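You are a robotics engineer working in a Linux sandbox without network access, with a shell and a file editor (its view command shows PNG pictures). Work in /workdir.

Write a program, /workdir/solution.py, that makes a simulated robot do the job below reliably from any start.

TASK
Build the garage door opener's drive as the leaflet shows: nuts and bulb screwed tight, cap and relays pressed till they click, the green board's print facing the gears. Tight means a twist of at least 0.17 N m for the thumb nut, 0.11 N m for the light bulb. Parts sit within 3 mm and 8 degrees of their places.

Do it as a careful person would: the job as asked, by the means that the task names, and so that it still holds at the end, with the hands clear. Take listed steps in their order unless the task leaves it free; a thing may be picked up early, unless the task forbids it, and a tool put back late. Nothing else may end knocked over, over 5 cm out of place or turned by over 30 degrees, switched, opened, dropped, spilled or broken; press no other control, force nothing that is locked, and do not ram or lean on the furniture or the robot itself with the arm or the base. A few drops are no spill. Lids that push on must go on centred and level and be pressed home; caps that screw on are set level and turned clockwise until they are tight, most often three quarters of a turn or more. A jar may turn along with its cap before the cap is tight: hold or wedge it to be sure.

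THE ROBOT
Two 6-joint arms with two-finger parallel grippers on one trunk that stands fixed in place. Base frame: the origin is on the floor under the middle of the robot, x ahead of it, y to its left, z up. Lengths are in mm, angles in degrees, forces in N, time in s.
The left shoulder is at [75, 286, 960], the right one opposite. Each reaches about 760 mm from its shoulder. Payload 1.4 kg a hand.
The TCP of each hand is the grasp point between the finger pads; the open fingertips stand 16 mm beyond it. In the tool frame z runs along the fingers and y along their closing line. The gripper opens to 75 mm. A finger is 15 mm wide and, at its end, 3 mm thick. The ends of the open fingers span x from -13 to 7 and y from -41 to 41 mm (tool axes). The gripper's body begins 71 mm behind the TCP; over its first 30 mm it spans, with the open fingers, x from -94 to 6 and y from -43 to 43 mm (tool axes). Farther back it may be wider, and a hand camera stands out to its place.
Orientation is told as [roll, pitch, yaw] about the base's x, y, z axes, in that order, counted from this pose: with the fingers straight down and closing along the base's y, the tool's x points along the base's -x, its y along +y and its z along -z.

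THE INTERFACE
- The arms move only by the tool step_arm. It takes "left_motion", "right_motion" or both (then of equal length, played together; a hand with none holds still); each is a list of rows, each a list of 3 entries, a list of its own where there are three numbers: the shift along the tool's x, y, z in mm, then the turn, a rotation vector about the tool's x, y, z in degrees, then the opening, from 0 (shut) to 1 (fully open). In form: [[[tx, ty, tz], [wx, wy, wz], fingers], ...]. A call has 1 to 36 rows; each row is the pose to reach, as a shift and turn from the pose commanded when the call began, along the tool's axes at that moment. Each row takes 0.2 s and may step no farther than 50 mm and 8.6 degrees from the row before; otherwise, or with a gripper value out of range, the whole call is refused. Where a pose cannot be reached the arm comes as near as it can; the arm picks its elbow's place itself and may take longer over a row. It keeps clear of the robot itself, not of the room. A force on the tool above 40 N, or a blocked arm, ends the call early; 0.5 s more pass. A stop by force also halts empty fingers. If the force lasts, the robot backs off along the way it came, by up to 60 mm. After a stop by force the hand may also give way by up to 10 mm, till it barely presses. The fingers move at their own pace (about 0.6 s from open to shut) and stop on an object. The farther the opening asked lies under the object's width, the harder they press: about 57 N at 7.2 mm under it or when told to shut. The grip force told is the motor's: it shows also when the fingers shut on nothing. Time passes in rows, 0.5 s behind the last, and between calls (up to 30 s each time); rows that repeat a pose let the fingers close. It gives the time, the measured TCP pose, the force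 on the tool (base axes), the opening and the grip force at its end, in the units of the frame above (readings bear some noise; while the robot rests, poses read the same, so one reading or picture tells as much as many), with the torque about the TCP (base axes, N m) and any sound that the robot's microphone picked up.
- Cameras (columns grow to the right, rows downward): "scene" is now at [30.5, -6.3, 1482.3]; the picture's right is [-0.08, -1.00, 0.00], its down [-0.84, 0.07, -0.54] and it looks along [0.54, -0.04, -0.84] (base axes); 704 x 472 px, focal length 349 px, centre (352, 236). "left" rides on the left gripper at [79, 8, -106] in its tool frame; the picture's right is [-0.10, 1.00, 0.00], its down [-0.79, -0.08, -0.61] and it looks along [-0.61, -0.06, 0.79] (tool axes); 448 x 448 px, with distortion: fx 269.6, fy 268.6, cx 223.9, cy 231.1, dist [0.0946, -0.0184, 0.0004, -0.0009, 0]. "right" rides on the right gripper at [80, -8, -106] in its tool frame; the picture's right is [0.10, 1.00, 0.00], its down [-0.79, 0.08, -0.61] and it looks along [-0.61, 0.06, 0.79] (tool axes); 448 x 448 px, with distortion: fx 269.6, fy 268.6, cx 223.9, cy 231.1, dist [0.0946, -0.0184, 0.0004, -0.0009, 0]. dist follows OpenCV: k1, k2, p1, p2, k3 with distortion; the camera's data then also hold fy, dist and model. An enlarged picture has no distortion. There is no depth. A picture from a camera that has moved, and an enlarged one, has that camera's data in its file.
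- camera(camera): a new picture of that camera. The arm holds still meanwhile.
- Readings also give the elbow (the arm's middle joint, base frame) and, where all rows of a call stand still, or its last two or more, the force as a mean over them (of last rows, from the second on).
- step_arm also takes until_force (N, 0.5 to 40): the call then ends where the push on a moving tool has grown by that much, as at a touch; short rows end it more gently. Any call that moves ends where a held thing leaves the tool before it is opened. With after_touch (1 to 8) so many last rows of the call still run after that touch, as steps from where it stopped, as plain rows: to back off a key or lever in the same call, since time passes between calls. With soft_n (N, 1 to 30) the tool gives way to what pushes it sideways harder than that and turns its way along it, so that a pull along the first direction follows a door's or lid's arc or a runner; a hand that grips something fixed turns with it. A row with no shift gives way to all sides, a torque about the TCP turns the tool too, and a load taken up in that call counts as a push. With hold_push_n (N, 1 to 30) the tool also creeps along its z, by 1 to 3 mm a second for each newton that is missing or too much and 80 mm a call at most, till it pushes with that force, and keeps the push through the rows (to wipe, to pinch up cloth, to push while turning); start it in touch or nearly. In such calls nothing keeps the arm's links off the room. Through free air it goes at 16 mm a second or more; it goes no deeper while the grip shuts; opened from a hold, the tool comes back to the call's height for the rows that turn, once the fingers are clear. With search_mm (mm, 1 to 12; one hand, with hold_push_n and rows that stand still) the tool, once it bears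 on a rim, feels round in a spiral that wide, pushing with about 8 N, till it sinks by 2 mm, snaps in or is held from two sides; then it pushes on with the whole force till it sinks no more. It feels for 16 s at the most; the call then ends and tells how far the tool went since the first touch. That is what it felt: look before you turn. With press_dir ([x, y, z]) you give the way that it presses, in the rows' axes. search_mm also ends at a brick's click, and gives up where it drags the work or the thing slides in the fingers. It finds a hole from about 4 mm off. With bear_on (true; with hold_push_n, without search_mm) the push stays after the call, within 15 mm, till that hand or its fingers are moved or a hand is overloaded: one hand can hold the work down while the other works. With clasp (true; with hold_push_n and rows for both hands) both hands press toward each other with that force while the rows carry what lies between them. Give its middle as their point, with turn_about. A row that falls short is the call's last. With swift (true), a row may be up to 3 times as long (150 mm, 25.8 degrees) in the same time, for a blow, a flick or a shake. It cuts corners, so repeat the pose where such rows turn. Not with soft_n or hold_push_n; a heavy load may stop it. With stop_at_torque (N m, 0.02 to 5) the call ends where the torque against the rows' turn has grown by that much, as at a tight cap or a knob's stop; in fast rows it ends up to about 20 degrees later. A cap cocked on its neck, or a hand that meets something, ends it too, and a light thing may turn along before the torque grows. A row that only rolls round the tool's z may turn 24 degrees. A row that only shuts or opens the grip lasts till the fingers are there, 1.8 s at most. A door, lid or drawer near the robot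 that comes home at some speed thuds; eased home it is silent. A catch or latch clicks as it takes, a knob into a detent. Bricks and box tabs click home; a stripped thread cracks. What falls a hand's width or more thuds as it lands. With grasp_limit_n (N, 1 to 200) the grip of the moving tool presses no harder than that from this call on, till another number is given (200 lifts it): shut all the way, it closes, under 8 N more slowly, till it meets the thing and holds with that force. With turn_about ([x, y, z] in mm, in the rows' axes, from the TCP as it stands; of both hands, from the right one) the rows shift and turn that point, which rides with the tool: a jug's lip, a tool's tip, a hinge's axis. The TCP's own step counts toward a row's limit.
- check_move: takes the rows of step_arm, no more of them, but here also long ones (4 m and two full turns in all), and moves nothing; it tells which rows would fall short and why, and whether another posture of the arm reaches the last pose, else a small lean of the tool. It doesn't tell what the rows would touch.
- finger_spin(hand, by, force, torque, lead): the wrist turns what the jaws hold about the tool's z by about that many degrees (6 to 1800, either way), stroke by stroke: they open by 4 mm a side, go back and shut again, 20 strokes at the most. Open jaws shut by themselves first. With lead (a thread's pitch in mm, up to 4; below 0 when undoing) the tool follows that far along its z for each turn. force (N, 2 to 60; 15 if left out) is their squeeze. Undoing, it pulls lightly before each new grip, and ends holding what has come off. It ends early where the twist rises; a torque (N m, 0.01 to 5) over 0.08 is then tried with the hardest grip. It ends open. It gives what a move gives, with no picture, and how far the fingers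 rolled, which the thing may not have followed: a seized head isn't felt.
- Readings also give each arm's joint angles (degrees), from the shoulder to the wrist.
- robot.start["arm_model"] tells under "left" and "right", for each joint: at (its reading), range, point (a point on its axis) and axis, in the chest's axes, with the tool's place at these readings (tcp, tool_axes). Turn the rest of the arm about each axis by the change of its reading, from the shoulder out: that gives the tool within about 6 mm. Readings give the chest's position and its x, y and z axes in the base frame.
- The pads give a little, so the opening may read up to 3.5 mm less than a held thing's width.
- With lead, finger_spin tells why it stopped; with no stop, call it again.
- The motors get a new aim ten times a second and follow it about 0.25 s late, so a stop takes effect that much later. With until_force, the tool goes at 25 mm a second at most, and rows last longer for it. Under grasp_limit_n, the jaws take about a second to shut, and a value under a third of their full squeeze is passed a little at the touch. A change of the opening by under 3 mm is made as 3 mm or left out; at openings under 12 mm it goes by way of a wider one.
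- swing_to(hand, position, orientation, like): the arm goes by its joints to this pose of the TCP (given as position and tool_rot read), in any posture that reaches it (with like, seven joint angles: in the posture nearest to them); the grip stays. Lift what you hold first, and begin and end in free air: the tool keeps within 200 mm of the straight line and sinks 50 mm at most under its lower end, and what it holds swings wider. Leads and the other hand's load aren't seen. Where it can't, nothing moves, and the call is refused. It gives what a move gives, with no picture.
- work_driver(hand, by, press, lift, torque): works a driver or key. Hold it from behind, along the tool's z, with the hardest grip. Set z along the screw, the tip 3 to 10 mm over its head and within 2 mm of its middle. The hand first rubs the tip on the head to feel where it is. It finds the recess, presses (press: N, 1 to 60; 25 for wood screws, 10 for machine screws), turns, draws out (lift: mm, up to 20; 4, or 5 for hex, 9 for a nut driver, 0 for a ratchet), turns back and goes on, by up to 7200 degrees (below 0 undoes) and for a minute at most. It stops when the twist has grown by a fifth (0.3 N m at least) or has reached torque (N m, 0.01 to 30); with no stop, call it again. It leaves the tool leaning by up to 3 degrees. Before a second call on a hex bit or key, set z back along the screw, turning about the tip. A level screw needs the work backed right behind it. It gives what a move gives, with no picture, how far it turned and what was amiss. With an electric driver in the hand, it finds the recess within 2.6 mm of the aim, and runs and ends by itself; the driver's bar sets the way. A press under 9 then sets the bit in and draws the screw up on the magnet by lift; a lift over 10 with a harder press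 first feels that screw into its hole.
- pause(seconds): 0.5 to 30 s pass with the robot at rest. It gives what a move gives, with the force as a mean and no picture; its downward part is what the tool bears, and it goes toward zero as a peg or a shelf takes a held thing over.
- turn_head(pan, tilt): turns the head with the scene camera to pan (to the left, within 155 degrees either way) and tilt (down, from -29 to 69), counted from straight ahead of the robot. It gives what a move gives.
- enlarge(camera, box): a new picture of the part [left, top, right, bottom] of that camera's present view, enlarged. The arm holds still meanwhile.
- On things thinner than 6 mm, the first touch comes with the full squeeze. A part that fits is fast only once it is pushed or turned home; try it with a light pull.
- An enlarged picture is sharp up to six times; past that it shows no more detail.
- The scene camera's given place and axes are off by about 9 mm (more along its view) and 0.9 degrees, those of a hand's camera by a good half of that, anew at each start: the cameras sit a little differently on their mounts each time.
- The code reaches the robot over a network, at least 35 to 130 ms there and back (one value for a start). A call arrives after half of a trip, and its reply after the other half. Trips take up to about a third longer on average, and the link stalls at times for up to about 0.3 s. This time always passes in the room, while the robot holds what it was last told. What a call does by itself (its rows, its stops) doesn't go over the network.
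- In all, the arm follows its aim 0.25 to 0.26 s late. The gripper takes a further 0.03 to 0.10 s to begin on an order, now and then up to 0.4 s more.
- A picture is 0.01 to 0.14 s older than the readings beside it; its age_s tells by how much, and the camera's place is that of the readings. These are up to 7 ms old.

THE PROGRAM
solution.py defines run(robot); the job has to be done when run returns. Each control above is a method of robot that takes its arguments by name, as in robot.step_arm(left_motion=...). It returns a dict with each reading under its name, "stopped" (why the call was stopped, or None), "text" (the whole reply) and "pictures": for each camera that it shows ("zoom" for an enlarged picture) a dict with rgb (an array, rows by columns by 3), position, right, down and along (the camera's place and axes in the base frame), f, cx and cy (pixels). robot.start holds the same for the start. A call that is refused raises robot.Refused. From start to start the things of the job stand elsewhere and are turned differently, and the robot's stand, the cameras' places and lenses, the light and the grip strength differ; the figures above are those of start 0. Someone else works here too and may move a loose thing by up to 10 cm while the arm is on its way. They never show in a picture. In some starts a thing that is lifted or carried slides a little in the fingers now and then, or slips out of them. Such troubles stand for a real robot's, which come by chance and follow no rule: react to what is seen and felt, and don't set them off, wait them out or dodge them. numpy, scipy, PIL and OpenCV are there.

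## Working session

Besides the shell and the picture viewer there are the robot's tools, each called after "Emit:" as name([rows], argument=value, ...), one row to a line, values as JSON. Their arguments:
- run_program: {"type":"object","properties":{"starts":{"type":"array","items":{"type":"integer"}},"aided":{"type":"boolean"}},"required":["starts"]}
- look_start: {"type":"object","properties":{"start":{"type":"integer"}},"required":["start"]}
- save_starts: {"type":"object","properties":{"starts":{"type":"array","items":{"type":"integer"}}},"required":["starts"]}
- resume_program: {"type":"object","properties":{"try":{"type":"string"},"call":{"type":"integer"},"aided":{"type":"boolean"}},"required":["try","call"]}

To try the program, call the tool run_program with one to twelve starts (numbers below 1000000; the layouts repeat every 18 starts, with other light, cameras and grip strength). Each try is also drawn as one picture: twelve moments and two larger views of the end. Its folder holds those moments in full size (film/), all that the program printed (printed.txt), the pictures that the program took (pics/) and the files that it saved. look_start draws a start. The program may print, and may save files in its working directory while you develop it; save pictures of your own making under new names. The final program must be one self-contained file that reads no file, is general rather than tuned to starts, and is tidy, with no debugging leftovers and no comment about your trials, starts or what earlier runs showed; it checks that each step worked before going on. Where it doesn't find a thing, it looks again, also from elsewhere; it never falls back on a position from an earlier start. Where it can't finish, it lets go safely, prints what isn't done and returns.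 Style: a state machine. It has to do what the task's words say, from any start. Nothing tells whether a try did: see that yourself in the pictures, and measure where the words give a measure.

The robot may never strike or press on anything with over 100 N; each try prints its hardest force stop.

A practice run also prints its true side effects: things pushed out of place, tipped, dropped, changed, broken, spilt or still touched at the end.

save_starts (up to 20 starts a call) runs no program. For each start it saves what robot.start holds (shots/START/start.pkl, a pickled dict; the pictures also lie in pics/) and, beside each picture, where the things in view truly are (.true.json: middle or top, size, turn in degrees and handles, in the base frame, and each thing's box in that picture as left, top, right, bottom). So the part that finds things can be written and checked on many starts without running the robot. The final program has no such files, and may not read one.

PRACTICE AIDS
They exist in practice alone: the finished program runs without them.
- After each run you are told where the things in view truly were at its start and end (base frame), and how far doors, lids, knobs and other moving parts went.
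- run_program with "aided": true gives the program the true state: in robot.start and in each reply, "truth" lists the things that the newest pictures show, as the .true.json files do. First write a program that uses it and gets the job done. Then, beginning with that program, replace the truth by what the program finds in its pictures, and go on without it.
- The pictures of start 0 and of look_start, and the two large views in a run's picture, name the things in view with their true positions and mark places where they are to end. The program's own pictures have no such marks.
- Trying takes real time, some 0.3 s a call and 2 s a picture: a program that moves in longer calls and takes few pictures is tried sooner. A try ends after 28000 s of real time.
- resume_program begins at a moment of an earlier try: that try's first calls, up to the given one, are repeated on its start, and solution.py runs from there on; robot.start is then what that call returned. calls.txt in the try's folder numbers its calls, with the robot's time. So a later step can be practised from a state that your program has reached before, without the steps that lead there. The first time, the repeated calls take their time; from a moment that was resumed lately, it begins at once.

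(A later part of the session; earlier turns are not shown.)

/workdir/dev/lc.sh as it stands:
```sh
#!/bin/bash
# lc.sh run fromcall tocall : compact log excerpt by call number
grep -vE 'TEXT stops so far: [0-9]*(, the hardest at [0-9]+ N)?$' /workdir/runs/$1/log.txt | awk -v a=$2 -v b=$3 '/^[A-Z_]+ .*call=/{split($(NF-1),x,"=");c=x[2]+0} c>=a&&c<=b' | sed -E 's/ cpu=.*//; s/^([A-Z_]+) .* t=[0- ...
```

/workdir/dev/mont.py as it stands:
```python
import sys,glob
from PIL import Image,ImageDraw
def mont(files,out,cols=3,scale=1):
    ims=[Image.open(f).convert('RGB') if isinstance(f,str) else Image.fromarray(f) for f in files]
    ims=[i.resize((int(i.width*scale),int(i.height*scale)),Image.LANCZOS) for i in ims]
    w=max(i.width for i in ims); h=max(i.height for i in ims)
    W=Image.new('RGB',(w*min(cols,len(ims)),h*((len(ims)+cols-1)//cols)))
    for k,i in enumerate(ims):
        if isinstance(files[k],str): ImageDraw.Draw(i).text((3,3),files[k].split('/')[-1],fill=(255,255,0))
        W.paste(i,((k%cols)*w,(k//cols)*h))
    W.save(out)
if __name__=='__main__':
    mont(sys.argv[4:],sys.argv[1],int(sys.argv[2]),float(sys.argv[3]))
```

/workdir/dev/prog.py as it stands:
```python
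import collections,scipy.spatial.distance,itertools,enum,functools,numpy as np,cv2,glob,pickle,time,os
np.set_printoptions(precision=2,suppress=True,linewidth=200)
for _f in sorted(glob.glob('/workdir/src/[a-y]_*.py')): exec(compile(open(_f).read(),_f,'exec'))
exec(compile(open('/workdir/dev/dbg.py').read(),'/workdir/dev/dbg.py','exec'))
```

```bash
cd /workdir; sed -n 296,338p src/j_job.py; echo ------; sed -n 20,100p src/h_plan.py
```

```text
            self.spin = self.spin @ kind.spin(heading((inv(X) @ seen)[:3, 0]))
        ends = [0 * EZ, kind.height * EZ] if kind.round else kind.skin
        return norm(apply(seen, ends) - apply(X, ends)).max()

    def inspect(self):
        hand = self.hand
        self.check_hold(hand, thorough=True)
        ways = self.kind.ways(hand.held.X)
        costs, shorts = seating(self.world, hand, self.step, self.kind.spins @ inv(ways)[:, None], self.width)
        way, spin = best = np.unravel_index(np.argmin(costs), costs.shape)
        debug('seat cost', costs[best], shorts[best], 'held', hand.held.X[:3, 3], hand.held.X[:3, 2])
        if costs[best] > 2 * HANDOVER_COST and self.handovers < self.HANDOVERS_PER_PICK:
            self.offer = self.plan.handover(hand, inv(hand.held.X), self.width)
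            if self.offer.cost + HANDOVER_COST < min(costs[best], NEVER):
                return State.HANDOVER
        if costs[best] >= NEVER:
            return State.SET_DOWN
        hand.held.X, self.spin, self.short = ways[way], self.kind.spins[spin], shorts[best]
        return State.CARRY if self.insertions < 3 else State.SET_DOWN

    def handover(self):
        giver, taker, handover = self.hand, self.plan.other(self.hand), self.offer
        self.handovers += 1
        self.park(taker)
        self.plan.count_try(taker, handover.family)
        self.travel(giver, handover.giving)
        if self.check_hold(giver) > 4:
            return State.INSPECT
        X = giver.tool @ giver.held.X
        taker.set_gap(max(handover.width + 14, 55))
        self.travel(taker, X @ handover.G @ pose(at=-HOVER * EZ))
        taker.retreat = taker.tool
        for back, shift in ((HOVER, 6.0), (28, 3.0)):
            if back < HOVER:
                taker.set_gap(max(handover.width + 14, 40))
                taker.glide(X @ handover.G @ pose(at=-back * EZ))
            fingers = [(finger_solids(giver.gap), X @ inv(giver.held.X))]
            match = taker.sight(self.kind, taker.look_at(self.kind, X, 6 + 3 * shift), X, fingers, shift, 1.5)
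            if match.score < SEEN - 0.05:
                raise Trouble('the other hand does not see the part')
            X = match.X
        taker.set_gap(max(handover.width + 9, 16))
        self.close_on(taker, X, handover, -(X @ handover.G)[:3, 2])
------
    """Small spheres on the skin of a part whose pose in the hand is X."""
    points = apply(X, kind.skin[::3])
    return np.c_[points, np.ones(len(points))]


class Grips:
    """All the ways to hold a kind of part. G holds the tool's poses in the part's frame, by family and spin.
    A family that comes at the part askew has a square one as its parent, and a move by which the part squares
    itself in the fingers."""
    SKEWS = [(0, 0), (0, -16), (0, 16), (-16, 0), (16, 0)]
    ON_GLOBE = [(0, tilt) for tilt in (0, -12, 12, -24, 24, -36, 36)]

    def __init__(self, kind):
        families = []
        for (azimuth, width, at, cost), lean in itertools.product(kind.grips, [*range(-170, 181, 10), 35, 45]):
            globe, parent = kind is BULB and width > 40, len(families)
            for twist, tilt in self.ON_GLOBE if globe else self.SKEWS[:3 if kind.round else 5 if width > 15 else 1]:
                R = turns(2, azimuth + twist) @ turns(0, tilt) @ aim(0, lean)
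                G = pose(R, at * EZ if np.isscalar(at) else at) @ pose(at=-GRIP_POINT)
                askew = bool(twist or tilt) and not globe
                spheres = hand_spheres(width + 3 + 6 * askew)
                if (kind.shape.distance(apply(G, spheres[:, :3])) - spheres[:, 3]).min() > 0.2:
                    squaring = inv(families[parent][0] if askew else G) @ G
                    families.append((G, width + 4 * askew, cost + 10 * askew + abs(tilt) / 15, lean, parent, squaring))
                elif len(families) == parent:
                    break
        G, self.width, self.cost, self.lean, self.parent, self.squaring = map(np.array, zip(*families))
        self.G, self.square = kind.spins @ G[:, None], self.parent == np.arange(len(G))

    def spheres(self):
        """The half open hand in the part's frame, for each square family and spin: centres and radii."""
        hands = np.array([hand_spheres(width + 7, margin=22) for width in self.width[self.square]])
        return np.array([apply(G, hand[:, :3]) for G, hand in zip(self.G[self.square], hands)]), hands[:, None, :, 3]

    def takeover(self, held, width):
        """By family and spin, the cost of gripping the part beside a hand that has it already."""
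        mine, (centres, radii), costs = hand_spheres(width + 3), self.spheres, np.full(self.G.shape[:2], NEVER)
        gaps = (scipy.spatial.distance.cdist(apply(held, mine[:, :3]), centres.reshape(-1, 3)) - mine[:, 3:]).min(0)
        costs[self.square] = clearance_cost((gaps.reshape(centres.shape[:3]) - radii).min(2) - 2, -1.0)
        return costs

    def takeovers(self):
        """All takeovers from one square family to another: both families, the cost, and how the second tool stands
        to the first."""
        parents = np.flatnonzero(self.square)
        costs = np.array([self.takeover(self.G[k, 0], self.width[k]) for k in parents])
        row, second, spin = some = np.nonzero(costs < NEVER)
        return parents[row], second, costs[some], inv(self.G[parents[row], 0]) @ self.G[second, spin]


grips_of = functools.lru_cache(None)(Grips)


def pose_costs(world, hand, poses, spheres, lifts, skip=None):
    """What it costs to bring the tool down to each pose from so much higher up."""
    flat = poses.reshape(-1, 4, 4)
    cost = np.zeros(len(flat))
    for lift in {0, max(lifts)}:
        live = cost < NEVER
        cost[live] = np.maximum(cost[live], slack_cost(hand.linkage.slack(hand.joints(shifted(flat[live], lift * EZ)))))
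    clearance = np.full(len(flat), 99.0)
    for lift in lifts:
        live = (cost < NEVER) & (clearance > -2)
        if live.any():
            clearance[live] = np.minimum(clearance[live], world.clearance(shifted(flat[live], lift * EZ), spheres, skip, 8))
    return (cost + clearance_cost(clearance)).reshape(poses.shape[:-2])


def seating(world, hand, step, G, width):
    """For tool poses in the part's frame: the cost of seating the part so, and how short it is let go. The fingers
    may come nearer to things at the end than on the way down."""
    poses, spheres = (world.seat(step) @ G).reshape(-1, 4, 4), hand_spheres(width + 6, width, margin=5)
    heights = np.array([0, 2, 4, 6, 8, 10, 12, 20, 32, step.entry + ABOVE_ENTRY])
    shorts = heights[:1 if step.click else 5]
    reach = slack_cost(np.min([hand.linkage.slack(hand.joints(shifted(poses, h * EZ))) for h in heights[[0, -1]]], 0))
    room = np.full((len(heights), len(poses)), 99.0)
    for k in np.roll(np.arange(len(heights)), 1 - len(shorts)):
        live = (reach < NEVER) & (room[len(shorts) - 1:].min(0) > -2)
        if live.any():
```

```bash
cd /workdir/dev; ./lc.sh 022_start50 880 945 | cut -c1-260
```

```text
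INSPECT@885 | #174 sight r 0.70 275 [0.04 -0.19 -0.39] turn 0.30 | mark 0.85 1.00 | seat cost 1000.74 0.00 held [23.0 -0.1 50.0] [-0.50 -0.00 -0.86] 
HANDOVER@886 | #175 sight r 0.71 283 [-0.16 0.13 0.10] turn 0.60 | mark 0.85 1.00 | #176 sight l 0.69 185 [-0.7 -2.0 -0.7] turn 0.50 | #177 sight l 0.73 175 [0.12 0.55 -0.01] turn 0.60 | reached [-1.0 0.8 -0.7] | closed 58.80 60.00 [-1.1 0.8 -0.9] 
INSPECT@903 | #178 sight l 0.78 159 [-0.9 3.7 -0.9] turn 2.70 | mark -0.71 -0.80 | seat cost 1007.78 0.00 held [18.2 0.0 5.5] [-0.99 -0.01 0.13] 
HANDOVER@904 | #179 sight l 0.84 164 [3.9 -0.5 -1.3] turn 3.50 | mark -0.66 -0.80 
INSPECT@906 | #180 sight l 0.84 165 [-0.01 0.02 -0.03] turn 0.00 | mark -0.66 -0.80 | seat cost 1008.34 0.00 held [14.3 -0.0 5.7] [-0.98 0.01 0.19] 
HANDOVER@907 | #181 sight l 0.80 164 [-0.33 0.07 0.14] turn 0.20 | mark -0.66 -0.80 | #182 sight r 0.66 244 [-0.9 1.6 -2.1] turn 0.50 | #183 sight r 0.82 280 [-0.83 -0.35 0.40] turn 1.10 | lag r [-0.2 0.4 0.5 -1.3 -0.2 0.0] | reached [0.9 1.6 0.8] | closed 62.
RECOVER@926 | TEXT stopped in row 7 (left hand): the force on the tool passed its limit at 46 N (the readings are from after the stop) (hand on  | !! board: the left arm was stopped: stopped in row 7 (left hand): the force on the tool passed its limit at 46 N 
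RECOVER@928 | TEXT stopped in row 7 (left hand): the force on the tool passed its limit at 47 N (the readings are from after the stop) (hand on  | !! board: the left arm was stopped: stopped in row 7 (left hand): the force on the tool passed its limit at 47 N 
RECOVER@930 | TEXT stopped in row 7 (left hand): the force on the tool passed its limit at 44 N (the readings are from after the stop) (hand on  | !! board: the left arm was stopped: stopped in row 7 (left hand): the force on the tool passed its limit at 44 N 
RECOVER@932 | TEXT stopped in row 7 (left hand): the force on the tool passed its limit at 48 N (the readings are from after the stop) (hand on  | !! board: the left arm was stopped: stopped in row 7 (left hand): the force on the tool passed its limit at 48 N 
RECOVER@934 | TEXT stopped in row 7 (left hand): the force on the tool passed its limit at 48 N (the readings are from after the stop) (hand on  | !! board: the left arm was stopped: stopped in row 7 (left hand): the force on the tool passed its limit at 48 N 
RECOVER@936 | TEXT stopped in row 7 (left hand): the force on the tool passed its limit at 52 N (the readings are from after the stop) (hand on  | !! board: the left arm was stopped: stopped in row 7 (left hand): the force on the tool passed its limit at 52 N 
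RECOVER@938 | TEXT stopped in row 6 (left hand): the force on the tool passed its limit at 48 N (the readings are from after the stop) (hand on  | !! board: the left arm was stopped: stopped in row 6 (left hand): the force on the tool passed its limit at 48 N 
RECOVER@940 | TEXT stopped in row 6 (left hand): the force on the tool passed its limit at 46 N (the readings are from after the stop) (hand on  | !! board: the left arm was stopped: stopped in row 6 (left hand): the force on the tool passed its limit at 46 N 
FINISH@942 | TEXT stopped in row 10 (right hand): the force on the tool passed its limit at 41 N (the readings are from after the stop) (hand o | !! board: the right arm was stopped: stopped in row 10 (right hand): the force on the tool passed its limit at 41 
FINISH@943 | TEXT heard: thud | lag r [-0.0 -0.7 0.5 -1.3 -0.2 -0.0] | !! not done: board, capacitor, first relay, second relay, bulb 
```

```bash
cd /workdir/runs/022_start50; ls | head -30; grep -n "HANDOVER@907" -A25 log.txt | cut -c1-420; sed -n 905,950p calls.txt | cut -c1-220
```

```text
calls.txt
dbg
film
film.png
log.txt
pics
printed.txt
solution.py
st
905 1581.5 s step_arm
906 1581.7 s enlarge
907 1581.8 s enlarge
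908 1583.9 s step_arm
909 1584.0 s enlarge
910 1585.3 s step_arm
911 1590.4 s step_arm
912 1590.5 s enlarge
913 1591.3 s step_arm
914 1592.9 s step_arm
915 1593.0 s enlarge
916 1593.9 s step_arm
917 1595.5 s step_arm
918 1596.3 s step_arm
919 1597.9 s step_arm
920 1598.7 s step_arm
921 1599.5 s step_arm
922 1605.2 s step_arm
923 1606.8 s pause
924 1612.3 s step_arm
925 1614.4 s step_arm
926 1616.5 s step_arm
927 1617.4 s swing_to
928 1619.3 s step_arm
929 1620.3 s swing_to
930 1622.2 s step_arm
931 1623.1 s swing_to
932 1625.0 s step_arm
933 1625.9 s swing_to
934 1627.8 s step_arm
935 1628.7 s swing_to
936 1630.6 s step_arm
937 1631.5 s swing_to
938 1633.4 s step_arm
939 1634.3 s swing_to
940 1636.0 s step_arm
941 1636.9 s swing_to
942 1638.6 s step_arm
943 1641.8 s step_arm
944 1643.2 s swing_to
945 1648.0 s step_arm
946 1651.0 s step_arm
947 1652.3 s step_arm
948 1653.5 s step_arm
949 1654.8 s step_arm
950 1657.2 s step_arm
```

```bash
cd /workdir/runs/022_start50; grep -n "907" log.txt | head; awk '/HANDOVER/{c++} {a[NR]=$0} END{for(i=NR-75;i<=NR;i++) print a[i]}' log.txt | cut -c1-330 | head -90; ls film
```

```text
588:HANDOVER board t=1582 call=907 cpu=171
HANDOVER bulb t=1999 call=1159 cpu=236
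   #231 sight r 0.69 133 [0.11 0.03 -0.16] turn 0.10
   #232 sight l 0.67 137 [-0.92 -0.98 -0.74] turn 1.60
   #233 sight l 0.67 124 [0.35 -0.82 0.27] turn 0.20
   reached [-0.18 0.87 -0.03]
   closed 24.80 26.40 [0.40 0.48 -0.05]
INSPECT bulb t=2030 call=1179 cpu=236
   #234 sight l 0.74 76 [-0.4 1.0 1.0] turn 0.10
   seat cost 1013.84 0.00 held [7.7 -0.0 -0.0] [-0.76 -0.00 0.65]
HANDOVER bulb t=2030 call=1180 cpu=237
   #235 sight l 0.77 76 [0.19 0.02 -0.24] turn 0.00
   #236 sight r 0.77 125 [-0.4 1.4 -1.0] turn 0.80
   #237 sight r 0.74 118 [0.43 -0.06 0.22] turn 0.30
   reached [-0.03 0.94 -0.59]
   closed 42.30 45.00 [-1.3 1.6 0.3]
INSPECT bulb t=2058 call=1197 cpu=237
   #238 sight r 0.77 119 [0.46 -0.85 0.62] turn 0.40
   seat cost 1013.89 0.00 held [40.9 0.3 -26.6] [-0.76 0.00 0.65]
HANDOVER bulb t=2058 call=1198 cpu=237
   #239 sight r 0.72 119 [-0.05 -0.21 0.06] turn 0.10
   #240 sight l 0.70 100 [-1.4 -0.8 0.8] turn 0.90
   #241 sight l 0.65 101 [0.07 -0.03 -0.60] turn 0.20
   reached [1.2 -1.6 0.2]
   closed 43.00 45.00 [1.4 -0.9 0.3]
   lag r [0.0 -1.2 0.7 0.1 0.2 -0.5]
INSPECT bulb t=2088 call=1217 cpu=238
   #242 sight l 0.65 138 [0.30 0.21 0.11] turn 0.10
   seat cost 1.02 0.00 held [28.6 -0.1 51.7] [-0.58 0.00 -0.82]
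CARRY bulb t=2088 call=1218 cpu=238
   #243 bearings l 0.73 327 [-0.7 -1.1 0.8 -0.2 -0.0 -0.2]
   chassis 0.74 626.10 [-0.38 -0.05 -0.00 -0.00 -0.00 0.13]
   #244 watch l 0.77 83 [0.1 0.2 0.6 0.3 -1.0 0.0]
   #245 sight l 0.64 139 [-0.20 0.07 0.21] turn 0.10
INSERT bulb t=2092 call=1222 cpu=238
   #246 bearings l 0.67 240 [-0.0 1.3 0.7 0.2 0.3 -0.5]
   chassis 0.73 617.10 [-0.38 -0.02 -0.00 -0.00 -0.00 0.12]
   #247 watch l 0.67 83 [-0.22 0.14 0.27 -0.32 -0.20 -0.00]
   aligned [-1.2 -3.6 21.5] [0.00 0.00 0.00]
   #248 sight l 0.59 139 [-0.09 0.03 0.03] turn 0.20
   #249 bearings l 0.65 257 [0.07 0.03 0.09 -0.04 -0.03 0.15]
   chassis 0.73 614.10 [-0.38 -0.02 -0.00 -0.00 -0.00 0.13]
   #250 watch l 0.68 84 [0.3 0.1 0.7 0.2 -1.6 -0.0]
   aligned [0.4 1.3 25.9] [-0.00 -0.00 0.00]
   lowered 0 [-0.0 -1.4 13.8] entry 18.80
   lowered 0 [-1.5 -0.2 8.7] entry 18.80
RELEASE bulb t=2108 call=1238 cpu=239
VERIFY bulb t=2112 call=1241 cpu=239
   #251 bearings l 0.65 270 [0.3 -1.5 -0.1 0.3 0.5 -0.6]
   #252 sight l 0.62 129 [-0.10 -0.13 0.70] turn 0.30
   verify 0.62 [-0.0 -0.1 9.4] [0.2 9.4 0.3]
SCREW bulb t=2113 call=1244 cpu=239
   screwing left [135.0 15.0] 35.00 9.38
   #253 bearings l 0.74 57 [0.6 0.0 1.1 0.3 0.2 0.5]
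   #254 bearings l 0.70 18 [-1.1 -0.9 3.1 0.3 0.1 -0.9]
   TEXT stopped in row 19 (left hand): the torque grew by the amount asked; the commanded pose is now the measured one
   stroke 14.00 True 16 -0.05
   stroke 14.00 False 17 0.06
   stroke 14.00 False 17 0.07
   stroke 14.00 False 17 0.05
   lag l [-0.1 -0.7 1.0 -0.7 -0.1 -0.1]
   stroke 14.00 False 17 0.05
   stroke 14.00 False 17 0.07
   stroke 14.00 False 17 0.05
   TEXT stopped in row 13 (left hand): the torque grew by the amount asked; the commanded pose is now the measured one
   stroke 14.00 True 10 -0.10
   TEXT stopped in row 3 (left hand): the torque grew by the amount asked; the commanded pose is now the measured one
   stroke 14.00 True 1 -0.08
VERIFY bulb t=2257 call=1296 cpu=240
   #255 bearings l 0.73 55 [0.84 -0.37 0.90 0.39 0.09 0.52]
   #256 sight l 0.68 61 [-1.3 -0.3 -0.0] turn 0.00
   #257 bearings l 0.68 375 [0.3 -2.1 0.1 0.3 -0.2 -0.4]
   #258 sight l 0.70 124 [-0.35 -0.26 0.60] turn 0.70
   verify 0.70 [-0.01 -0.40 0.64] [0.37 0.64 0.68]
NEXT bulb t=2262 call=1303 cpu=241
FINISH bulb t=2262 call=1303 cpu=241
   !! the drive is built
00_0s.png
01_54s.png
02_106s.png
03_217s.png
04_350s.png
05_539s.png
06_750s.png
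07_929s.png
08_1147s.png
09_1571s.png
10_1932s.png
11_2267s.png
```

```bash
cd /workdir/runs/022_start50; sed -n 588,625p log.txt | cut -c1-400; cat ../../dev/dbg.py | sed -n 1,200p | grep -n "def dev_run" -A45
```

```text
HANDOVER board t=1582 call=907 cpu=171
   #181 sight l 0.80 164 [-0.33 0.07 0.14] turn 0.20
   mark -0.66 -0.80
   #182 sight r 0.66 244 [-0.9 1.6 -2.1] turn 0.50
   #183 sight r 0.82 280 [-0.83 -0.35 0.40] turn 1.10
   lag r [-0.2 0.4 0.5 -1.3 -0.2 0.0]
   reached [0.9 1.6 0.8]
   closed 62.30 60.00 [1.0 1.0 0.8]
   lag l [1.5 0.6 -0.6 -0.1 1.7 0.3]
   TEXT stopped in row 8 (left hand): the force on the tool passed its limit at 44 N (the readings are from after the stop) (hand on the other arm); the commanded pose is now the measured one
   !! board: the left arm was stopped: stopped in row 8 (left hand): the force on the tool passed its limit at 44 N (the readings are from after the stop) (hand on the other arm); the commanded pose is now the measured one
RECOVER board t=1616 call=926 cpu=172
   TEXT stopped in row 7 (left hand): the force on the tool passed its limit at 46 N (the readings are from after the stop) (hand on the other arm); the commanded pose is now the measured one
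   !! board: the left arm was stopped: stopped in row 7 (left hand): the force on the tool passed its limit at 46 N (the readings are from after the stop) (hand on the other arm); the commanded pose is now the measured one
RECOVER board t=1619 call=928 cpu=172
   TEXT stopped in row 7 (left hand): the force on the tool passed its limit at 47 N (the readings are from after the stop) (hand on the other arm); the commanded pose is now the measured one
   !! board: the left arm was stopped: stopped in row 7 (left hand): the force on the tool passed its limit at 47 N (the readings are from after the stop) (hand on the other arm); the commanded pose is now the measured one
RECOVER board t=1622 call=930 cpu=172
   TEXT stopped in row 7 (left hand): the force on the tool passed its limit at 44 N (the readings are from after the stop) (hand on the other arm); the commanded pose is now the measured one
   !! board: the left arm was stopped: stopped in row 7 (left hand): the force on the tool passed its limit at 44 N (the readings are from after the stop) (hand on the other arm); the commanded pose is now the measured one
RECOVER board t=1625 call=932 cpu=172
   TEXT stopped in row 7 (left hand): the force on the tool passed its limit at 48 N (the readings are from after the stop) (hand on the other arm); the commanded pose is now the measured one
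   !! board: the left arm was stopped: stopped in row 7 (left hand): the force on the tool passed its limit at 48 N (the readings are from after the stop) (hand on the other arm); the commanded pose is now the measured one
RECOVER board t=1628 call=934 cpu=172
   TEXT stopped in row 7 (left hand): the force on the tool passed its limit at 48 N (the readings are from after the stop) (hand on the other arm); the commanded pose is now the measured one
   !! board: the left arm was stopped: stopped in row 7 (left hand): the force on the tool passed its limit at 48 N (the readings are from after the stop) (hand on the other arm); the commanded pose is now the measured one
RECOVER board t=1631 call=936 cpu=172
   TEXT stopped in row 7 (left hand): the force on the tool passed its limit at 52 N (the readings are from after the stop) (hand on the other arm); the commanded pose is now the measured one
   !! board: the left arm was stopped: stopped in row 7 (left hand): the force on the tool passed its limit at 52 N (the readings are from after the stop) (hand on the other arm); the commanded pose is now the measured one
RECOVER board t=1633 call=938 cpu=172
   TEXT stopped in row 6 (left hand): the force on the tool passed its limit at 48 N (the readings are from after the stop) (hand on the other arm); the commanded pose is now the measured one
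   !! board: the left arm was stopped: stopped in row 6 (left hand): the force on the tool passed its limit at 48 N (the readings are from after the stop) (hand on the other arm); the commanded pose is now the measured one
RECOVER board t=1636 call=940 cpu=172
   TEXT stopped in row 6 (left hand): the force on the tool passed its limit at 46 N (the readings are from after the stop) (hand on the other arm); the commanded pose is now the measured one
   !! board: the left arm was stopped: stopped in row 6 (left hand): the force on the tool passed its limit at 46 N (the readings are from after the stop) (hand on the other arm); the commanded pose is now the measured one
FINISH board t=1639 call=942 cpu=172
   TEXT stopped in row 10 (right hand): the force on the tool passed its limit at 41 N (the readings are from after the stop) (hand on the other arm); the commanded pose is now the measured one
   !! board: the right arm was stopped: stopped in row 10 (right hand): the force on the tool passed its limit at 41 N (the readings are from after the stop) (hand on the other arm); the commanded pose is now the measured one
76:def dev_run(robot,only=None,resume=None,skip=True,limit=1800,troubles=2,ghosts=False):
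77-    "runs the job; a failed step is skipped so that later ones get tried"
78-    global print
79-    LIMIT[0]=limit; Job.TROUBLES_PER_STEP=troubles; R=Counted(robot); out=[]; print=lambda *a:(debug('!!',*a),out.append(' '.join(map(fmt,a))))
80-    if resume: job,state=load_state(R,resume)
81-    else: job,state=Job(R),State.SURVEY
82-    _job[0]=job; nxt=job.next; failed=[]
83-    def next_():
84-        while only and job.todo and not only(job.todo[0]):
85-            st=job.todo.pop(0); job.skipped=getattr(job,'skipped',[])+[st]
86-        r=nxt()
87-        if ghosts and r is State.LOCATE: ghost(job)
88-        return r
89-    job.next=next_; job.missing=lambda:collections.Counter(s.kind for s in job.todo+getattr(job,'skipped',[]))-collections.Counter(t.kind for t in job.world.loose)
90-    try:
91-        while True:
92-            job.run(state)
93-            if not(skip and job.todo and job.step): break
94-            failed.append(job.todo.pop(0).name); state=State.NEXT
95-            if STEPS.index(job.step)<8: job.todo=[s for s in job.todo if STEPS.index(s)>11]
96-    except Late: debug('LATE'); _print('late at',job.step.name)
97-    except Exception:
98-        import traceback; debug(traceback.format_exc()); _print(traceback.format_exc()[-500:])
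99-    _print('failed:',failed,'troubles:',len([o for o in out if ': ' in o and 'not done' not in o]))
100-def debug_search(world,view,kind):
101-    im=view.rgb.copy(); im[view.free==0]//=3
102-    for t in world.loose:
103-        if t.kind is kind:
104-            for u in seen_edges(t.shape,t.X,view,most=3000)[1]: cv2.circle(im,tuple(np.rint(u*8).astype(int)),5,(255,0,255),-1,cv2.LINE_AA,3)
105-    n=snap(f'search {kind.name}',view,im,dict(kind=kind.name,wood=view.wood)); debug(f'#{n} search',view.wood,world.wood,[t.middle.round() for t in world.loose if t.kind is kind])
106-
107-def ghost(job):
108-    "how well an empty seat passes for a full one"
109-    g=Thing(job.kind.shape,job.world.seat(job.step),job.kind); views=[]
110-    try:
111-        for k in range(2):
112-            hand=job.view_closely(g,views); hand.take_bearings(job.world,6.0)
113-            view,m=job.sight(hand,g,4,3); views.append(view)
114-            debug('GHOST',job.kind.name,m.score,int(m.count),np.array(job.misplaced(job.on_axis(view,m.X))))
115-    except Trouble as e: debug('GHOST',e)
```

```bash
cd /workdir; cat src/e_arm.py; cat dev/ld.py; sed -n 1,75p dev/dbg.py
```

```text
# ---------------------------------------------------------------------------------------------
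# Arms: geometry, what the pictures teach about the hand's true place, and soft, sticky joints
# ---------------------------------------------------------------------------------------------
JOINTS = [0, 1, 3, 4, 5, 6]                                   # of the seven readings
STRAIGHT = np.array([0, 0, 0, 0, 90, 0])
LEAST_BEND = 17.0                                             # with a straighter elbow, friction reads as a great force
TRUNK = 205.0                                                 # how near the wrist may come to the robot's middle
STIFFNESS = np.array([80.0, 80, 80, 18, 14, 8]) * DEG         # N m for each degree
FRICTION = np.array([0.25, 0.72, 0.25, 0.25, 0.2, 0.25])      # degrees by which a moving joint trails


class Linkage:
    """Where an arm's joint readings put its tool, and the other way round. Works on arrays."""

    def __init__(self, start, side):
        model = start['arm_model'][side]
        chest = pose(np.array(start['chest axes']).T, start['chest position'])
        self.mirror = np.where([1, 0, 0, 0, 1, 1], -np.sign(model['axis'][0][2]), 1)
        point, q = apply(chest, model['point']), self.angles(model['at'])
        self.limits = np.sort([self.angles(ends) for ends in np.transpose(model['range'])], 0)
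        self.base = np.r_[point[0, :2], point[1, 2]]
        self.shoulder = norm(point[1] - self.base)
        self.upper, self.fore = norm(point[3] - point[1]), norm(point[4] - point[3])
        self.kink = q[1] + q[2] - angle(point[4] - point[3], EZ)
        self.wrist = (point[5] - point[4]) @ turns(2, -q[0]) @ turns(1, q[1:4].sum()) @ EZ
        self.tcp = apply(inv(self.hub(q)), apply(chest, model['tcp']))

    def angles(self, readings):
        """The six joint angles, counted the same way round on both arms."""
        return (np.array(readings)[JOINTS] - STRAIGHT) * self.mirror + STRAIGHT

    def joint_places(self, q):
        """The shoulder, the elbow and the two wrist joints."""
        pitch = np.cumsum(q[..., 1:4], -1) - (0, self.kink, 0)
        links = np.array([self.upper, self.fore, self.wrist])
        zero = np.zeros_like(q[..., :1])
        out = self.shoulder + np.cumsum(np.concatenate([zero, links * np.sin(pitch * DEG)], -1), -1)
        up = np.cumsum(np.concatenate([zero, links * np.cos(pitch * DEG)], -1), -1)
        return self.base + np.stack([out * np.cos(q[..., :1] * DEG), -out * np.sin(q[..., :1] * DEG), up], -1)

    def hub(self, q):
        R = turns(2, -q[..., 0]) @ turns(1, q[..., 1:4].sum(-1) - 180) @ turns(0, q[..., 4] - 90)
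        return pose(R @ turns(2, q[..., 5]) @ FINGERS_DOWN, self.joint_places(q)[..., 3, :])

    def forward(self, q):
        return self.hub(q) @ pose(at=self.tcp)

    def inverse(self, T):
        """The joint angles for tool poses. The elbow stays a little bent; far out of reach it is not a number."""
        hub = (T @ pose(at=-self.tcp))[..., :3, 3] - self.base
        bearing = heading(hub)
        M = turns(2, -bearing) @ T[..., :3, :3] @ FINGERS_DOWN
        pitch = 180 + np.arctan2(M[..., 0, 2], M[..., 2, 2]) / DEG
        out = norm(hub[..., :2]) - self.shoulder - self.wrist * np.sin(pitch * DEG)
        up = hub[..., 2] - self.wrist * np.cos(pitch * DEG)
        cosine = (out ** 2 + up ** 2 - self.upper ** 2 - self.fore ** 2) / (2 * self.upper * self.fore)
        bend = np.arccos(np.where(abs(cosine) < 1.1, np.clip(cosine, -1, np.cos(LEAST_BEND * DEG)), np.nan))
        lift = np.arctan2(out, up) - np.arctan2(self.fore * np.sin(bend), self.upper + self.fore * np.cos(bend))
        lift, elbow = lift / DEG, bend / DEG + self.kink
        return np.stack([-bearing, lift, elbow, pitch - lift - elbow, 90 - np.arcsin(M[..., 1, 2].clip(-1, 1)) / DEG,
                         np.arctan2(M[..., 1, 0], M[..., 1, 1]) / DEG], -1)

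    def slack(self, q):
        """About how many degrees a posture is from a joint's end, a straight or folded elbow, a folded wrist, or the
        robot's trunk."""
        low, high = self.limits + [(0, 0, self.kink + LEAST_BEND + 2, 0, 10, 0), (0, 0, -24, 0, -10, 0)]
        trunk = (norm(self.joint_places(q)[..., 2:, :2]).min(-1) - TRUNK) / 3
        return np.nan_to_num(np.minimum(np.minimum(q - low, high - q).min(-1), trunk), nan=-99)

    def jacobian(self, q):
        """The tool's nudge for a degree of each joint, in columns."""
        return difference(self.forward(q + 0.01 * np.eye(6)), self.forward(q)).T / 0.01


class Calibration:
    """Where the fingers truly are: joint offsets, a nudge of the base and one of the tool, fitted to sightings,
    and what is left over near the newest one."""
    DOUBT = np.r_[1.5, 1.5, 1.5, 3, 3, 3, 25, 20, 25, 1.5, 1.5, 4, 4, 4, 1, 1, 1]
    NOISE = spread(1.2, 0.3)
    PIVOT = np.array([500.0, 0, 800])

    def __init__(self, linkage):
        self.linkage = linkage
        self.errors = np.zeros(len(self.DOUBT))
        self.sightings = []
        self.near, self.rest = np.zeros(6), np.zeros(6)

    def nudges(self, errors):
        return turned(pose(at=errors[6:9]), np.r_[errors[9:11], 0], self.PIVOT), pose(rot(errors[14:]), errors[11:14])

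    def modelled(self, q, errors):
        base, tool = self.nudges(errors)
        return base @ self.linkage.forward(q + errors[:6]) @ tool

    def leftover(self, q):
        return self.rest * np.exp(-0.5 * (norm(q - self.near)[..., None] / 30) ** 2)

    def tool(self, q):
        return self.modelled(q + self.leftover(q), self.errors)

    def modelled_joints(self, T):
        base, tool = self.nudges(self.errors)
        return self.linkage.inverse(inv(base) @ T @ inv(tool)) - self.errors[:6]

    def joints(self, T):
        q = self.modelled_joints(T)
        return q - self.leftover(q)

    def learn(self, q, T, information):
        """Takes in that the tool was seen at T while the joints read q."""
        weight = information - information @ np.linalg.solve(information + self.NOISE, information)
        self.sightings = [s for s in self.sightings if norm(s[0] - q) > 8][-60:] + [(q, T, weight)]
        Q, seen, W = map(np.array, zip(*self.sightings))
        for _ in range(3):
            here = self.modelled(Q, self.errors)
            miss = difference(seen, here)
            trials = self.errors + 0.01 * np.eye(len(self.errors))
            J = np.stack([difference(self.modelled(Q, trial), here) for trial in trials], -1) / 0.01
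            trust = 1 / (1 + np.einsum('ni,nij,nj->n', miss, W, miss) / 30)
            JW = np.swapaxes(J, 1, 2) @ W * (trust / trust.max())[:, None, None]
            self.errors += np.linalg.solve((JW @ J).sum(0) + np.diag(self.DOUBT ** -2),
                                           (JW @ miss[..., None]).sum(0)[:, 0] - self.errors / self.DOUBT ** 2)
        here = self.modelled(q, self.errors)
        local = np.linalg.solve(information + self.NOISE, information @ difference(T, here))
        self.near, self.rest = q, np.nan_to_num(self.modelled_joints(nudged(here, local)) - q)
import os,sys
os.makedirs('/tmp/w',exist_ok=True); sys.path.insert(0,'/workdir/dev'); os.chdir('/tmp/w')
from prog import *
from mont import mont
class _R:
    start=None; Refused=RuntimeError
def state(run,call):
    job,st=load_state(Counted(_R()),f'/workdir/runs/{run}/st/{call}.pkl'); return job
def dbgp(run,n): return pickle.load(open(f'/workdir/runs/{run}/dbg/{n:03d}.pkl','rb'))
import builtins,json
from PIL import Image
def pic_of(run,n,steady=False):
    r=f'/workdir/runs/{run}'; d=dbgp(run,n); calls=[int(l.split()[0]) for l in open(r+'/calls.txt') if 'enlarge' in l]; P=sorted(glob.glob(r+'/pics/*_zoom.png'),key=lambda p:int(os.path.basename(p).split('_')[0]))
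    f=dict(zip(calls[::-1],P[::-1]))[d['pic']]; p=json.load(open(f[:-4]+'.json')); p['rgb']=np.array(Image.open(f).convert('RGB')); v=View(p,steady); v.T=d['T']; return d,v
def crop(v,P,mm,size=350,gamma=1.0,items=()):
    uv=v.project(P[None])[0]; r=mm*v.scale(P); k=size/(2*r)
    M=np.array([[k,0,-(uv[0]-r)*k],[0,k,-(uv[1]-r)*k]]); im=np.uint8(255*(cv2.warpAffine(v.rgb,M,(size,size),flags=cv2.INTER_CUBIC)/255)**gamma)
    for sh,X in items:
        for u in seen_edges(sh,X,v,most=5000)[1]: cv2.circle(im,tuple(np.rint((M@np.r_[u,1])*8).astype(int)),6,(255,0,255),-1,cv2.LINE_AA,3)
    return im
def sheet(ims,cols,f='/tmp/m.png'):
    ims=list(ims)+[0*ims[0]]*(-len(ims)%cols); cv2.imwrite(f,np.vstack([np.hstack(ims[i:i+cols]) for i in range(0,len(ims),cols)])[...,::-1])
def label(im,t): cv2.putText(im,t,(3,14),0,.45,(255,255,0),1); return im
print=builtins.print
RUNS={0: '014_start18', 1: '014_start19', 2: '014_start20', 3: '017_start21', 4: '017_start22', 5: '017_start23', 6: '014_start24', 7: '017_start25', 8: '017_start26', 9: '014_start27', 10: '014_start28', 11: '017_start29', 12: '014_start30', 13: '017_start31', 14: '017_start32', 15: '014_start33', 16: '017_start34', 17: '017_start35'}
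def states(run): return sorted(int(os.path.basename(f)[:-4]) for f in glob.glob(f'/workdir/runs/{run}/st/*.pkl'))
# debugging hooks (development only)
_log=open('log.txt','a',buffering=1); _n=[0]; _print=print; _job=[None]
def fmt(x):
    if isinstance(x,np.ndarray): return '['+' '.join(f'{a:.1f}' if abs(x).max()>1.001 else f'{a:.2f}' for a in x.ravel())+']'
    return f'{x:.2f}' if isinstance(x,(float,np.floating)) else str(x)
def debug(*a): _log.write('   '+' '.join(map(fmt,a))+'\n')
def print(*a): debug('!!',*a); _print(*map(fmt,a))
T0=time.time(); LIMIT=[1800]
class Late(Exception): pass
def debug_state(job,state):
    if time.time()-T0>LIMIT[0]: raise Late()
    _job[0]=job; _log.write(f"{state.name} {job.step.name if job.step else ''} t={max(h.reply['clock'] for h in job.hands):.0f} call={getattr(job.world.robot,'n',0)} cpu={time.process_time():.0f}\n")
    if state.name in('NEXT','INSPECT','CARRY','SCREW'): save_state(job,state)
def overlay(view,shape,X,others=()):
    im=view.rgb.copy(); _,uv,n,w=seen_edges(shape,X,view,others,most=3000)
    for u in uv: cv2.circle(im,tuple(np.rint(u*8).astype(int)),5,(255,0,255),-1,cv2.LINE_AA,3)
    return im
def snap(tag,view,im,data):
    _n[0]+=1; os.makedirs('dbg',exist_ok=True); cv2.putText(im,f'{_n[0]} {tag}',(3,14),0,.5,(0,255,255),1,cv2.LINE_AA)
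    cv2.imwrite(f'dbg/{_n[0]:03d}.jpg',im[...,::-1]); pickle.dump(dict(tag=tag,pic=getattr(_job[0].world.robot,'npic',0),T=view.T,**data),open(f'dbg/{_n[0]:03d}.pkl','wb')); return _n[0]
def debug_sight(hand,kind,view,match,X):
    n=snap(f'{kind.name} {match.score:.2f}',view,overlay(view,kind.shape,match.X,hand.in_the_way()),dict(kind=kind.name,X=match.X,X0=X,tool=hand.tool,gap=hand.gap,score=match.score,held=hand.held is not None))
    debug(f'#{n} sight',hand.side[0],match.score,int(match.count),apply(match.X,kind.middle)-apply(X,kind.middle),'turn',round(float(angle(match.X[:3,2],X[:3,2])),1))
def debug_bearings(hand,view,match,d):
    n=snap(f'chassis {match.score:.2f}',view,overlay(view,CHASSIS,match.X,hand.in_the_way()),dict(X=match.X,q=hand.q,tool=hand.tool,gap=hand.gap))
    debug(f'#{n} bearings',hand.side[0],match.score,int(match.count),d)
def debug_watch(hand,kind,view,match,X,others):
    n=snap(f'watch {match.score:.2f}',view,overlay(view,kind.shape,match.X,others),dict(kind=kind.name,X=match.X,X0=X,tool=hand.tool,gap=hand.gap))
    debug(f'#{n} watch',hand.side[0],match.score,int(match.count),difference(match.X,X))
class Counted:
    def __init__(s,robot,n=0): s.r=robot; s.n=n; s.npic=0; s.start=robot.start; s.Refused=robot.Refused
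    def __getattr__(s,k):
        f=getattr(s.r,k)
        def g(**a):
            s.n+=1; r=f(**a)
            if k in('enlarge','camera'): s.npic=s.n
            extra=[l for l in r['text'].splitlines() if not l.startswith(('clock','left','right','chest','head pan'))] if k in('step_arm','swing_to','finger_spin','pause') else []
            extra=[l for l in extra if not l.startswith('stops so far')]
            if extra: debug('TEXT',' / '.join(extra)[:300])
            return r
        return g
class _P(pickle.Pickler):
    def persistent_id(s,o):
        if isinstance(o,Counted): return 'robot'
        if isinstance(o,Kind): return ('k',KINDS.index(o))
        if isinstance(o,Step): return ('s',STEPS.index(o))
        if isinstance(o,Plan): return 'plan'
        if isinstance(o,Shape):
            for i,k in enumerate(KINDS):
                if k.shape is o: return ('h',i)
            if o is CHASSIS: return 'chassis'
def save_state(job,state):
    os.makedirs('st',exist_ok=True)
    cam=job.world.camera; cam.fields={}; cam.soft=None
    with open(f'st/{job.world.robot.n}.pkl','wb') as f: _P(f).dump(({k:v for k,v in job.__dict__.items() if not callable(v)},state.name))
def load_state(robot,path):
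    class U(pickle.Unpickler):
        def persistent_load(s,p):
            if p=='robot': return robot
            if p=='plan': return None
            if p=='chassis': return CHASSIS
            return {'k':lambda i:KINDS[i],'s':lambda i:STEPS[i],'h':lambda i:KINDS[i].shape}[p[0]](p[1])
    d,state=U(open(path,'rb')).load(); job=Job.__new__(Job); job.__dict__.update(d); robot.n=int(os.path.basename(path)[:-4])
    job.__dict__.setdefault('turned',0.0)
    for v in job.world.views: v.wood=job.world.wood
    for h in job.hands:
        e=h.calibration.errors
        if len(e)==15: h.calibration.errors=np.r_[e[:9],0,0,e[9:]]
    if job.step: job.plan=Plan(job.world,job.hands,job.step)
    return job,State[state]
def debug_found(kind,found):
    m=max([f[0] for f in found],default=0)
    if m<.85 or getattr(_job[0],'step',None): debug('found',kind.name,np.array([f[0] for f in found]+[0]),*([max(found,key=lambda f:f[0])[1][:3,3]] if found else []))
def debug_follow(hand,q):
    if abs(hand.q-q).max()>1: debug('lag',hand.side[0],hand.q-q)
```

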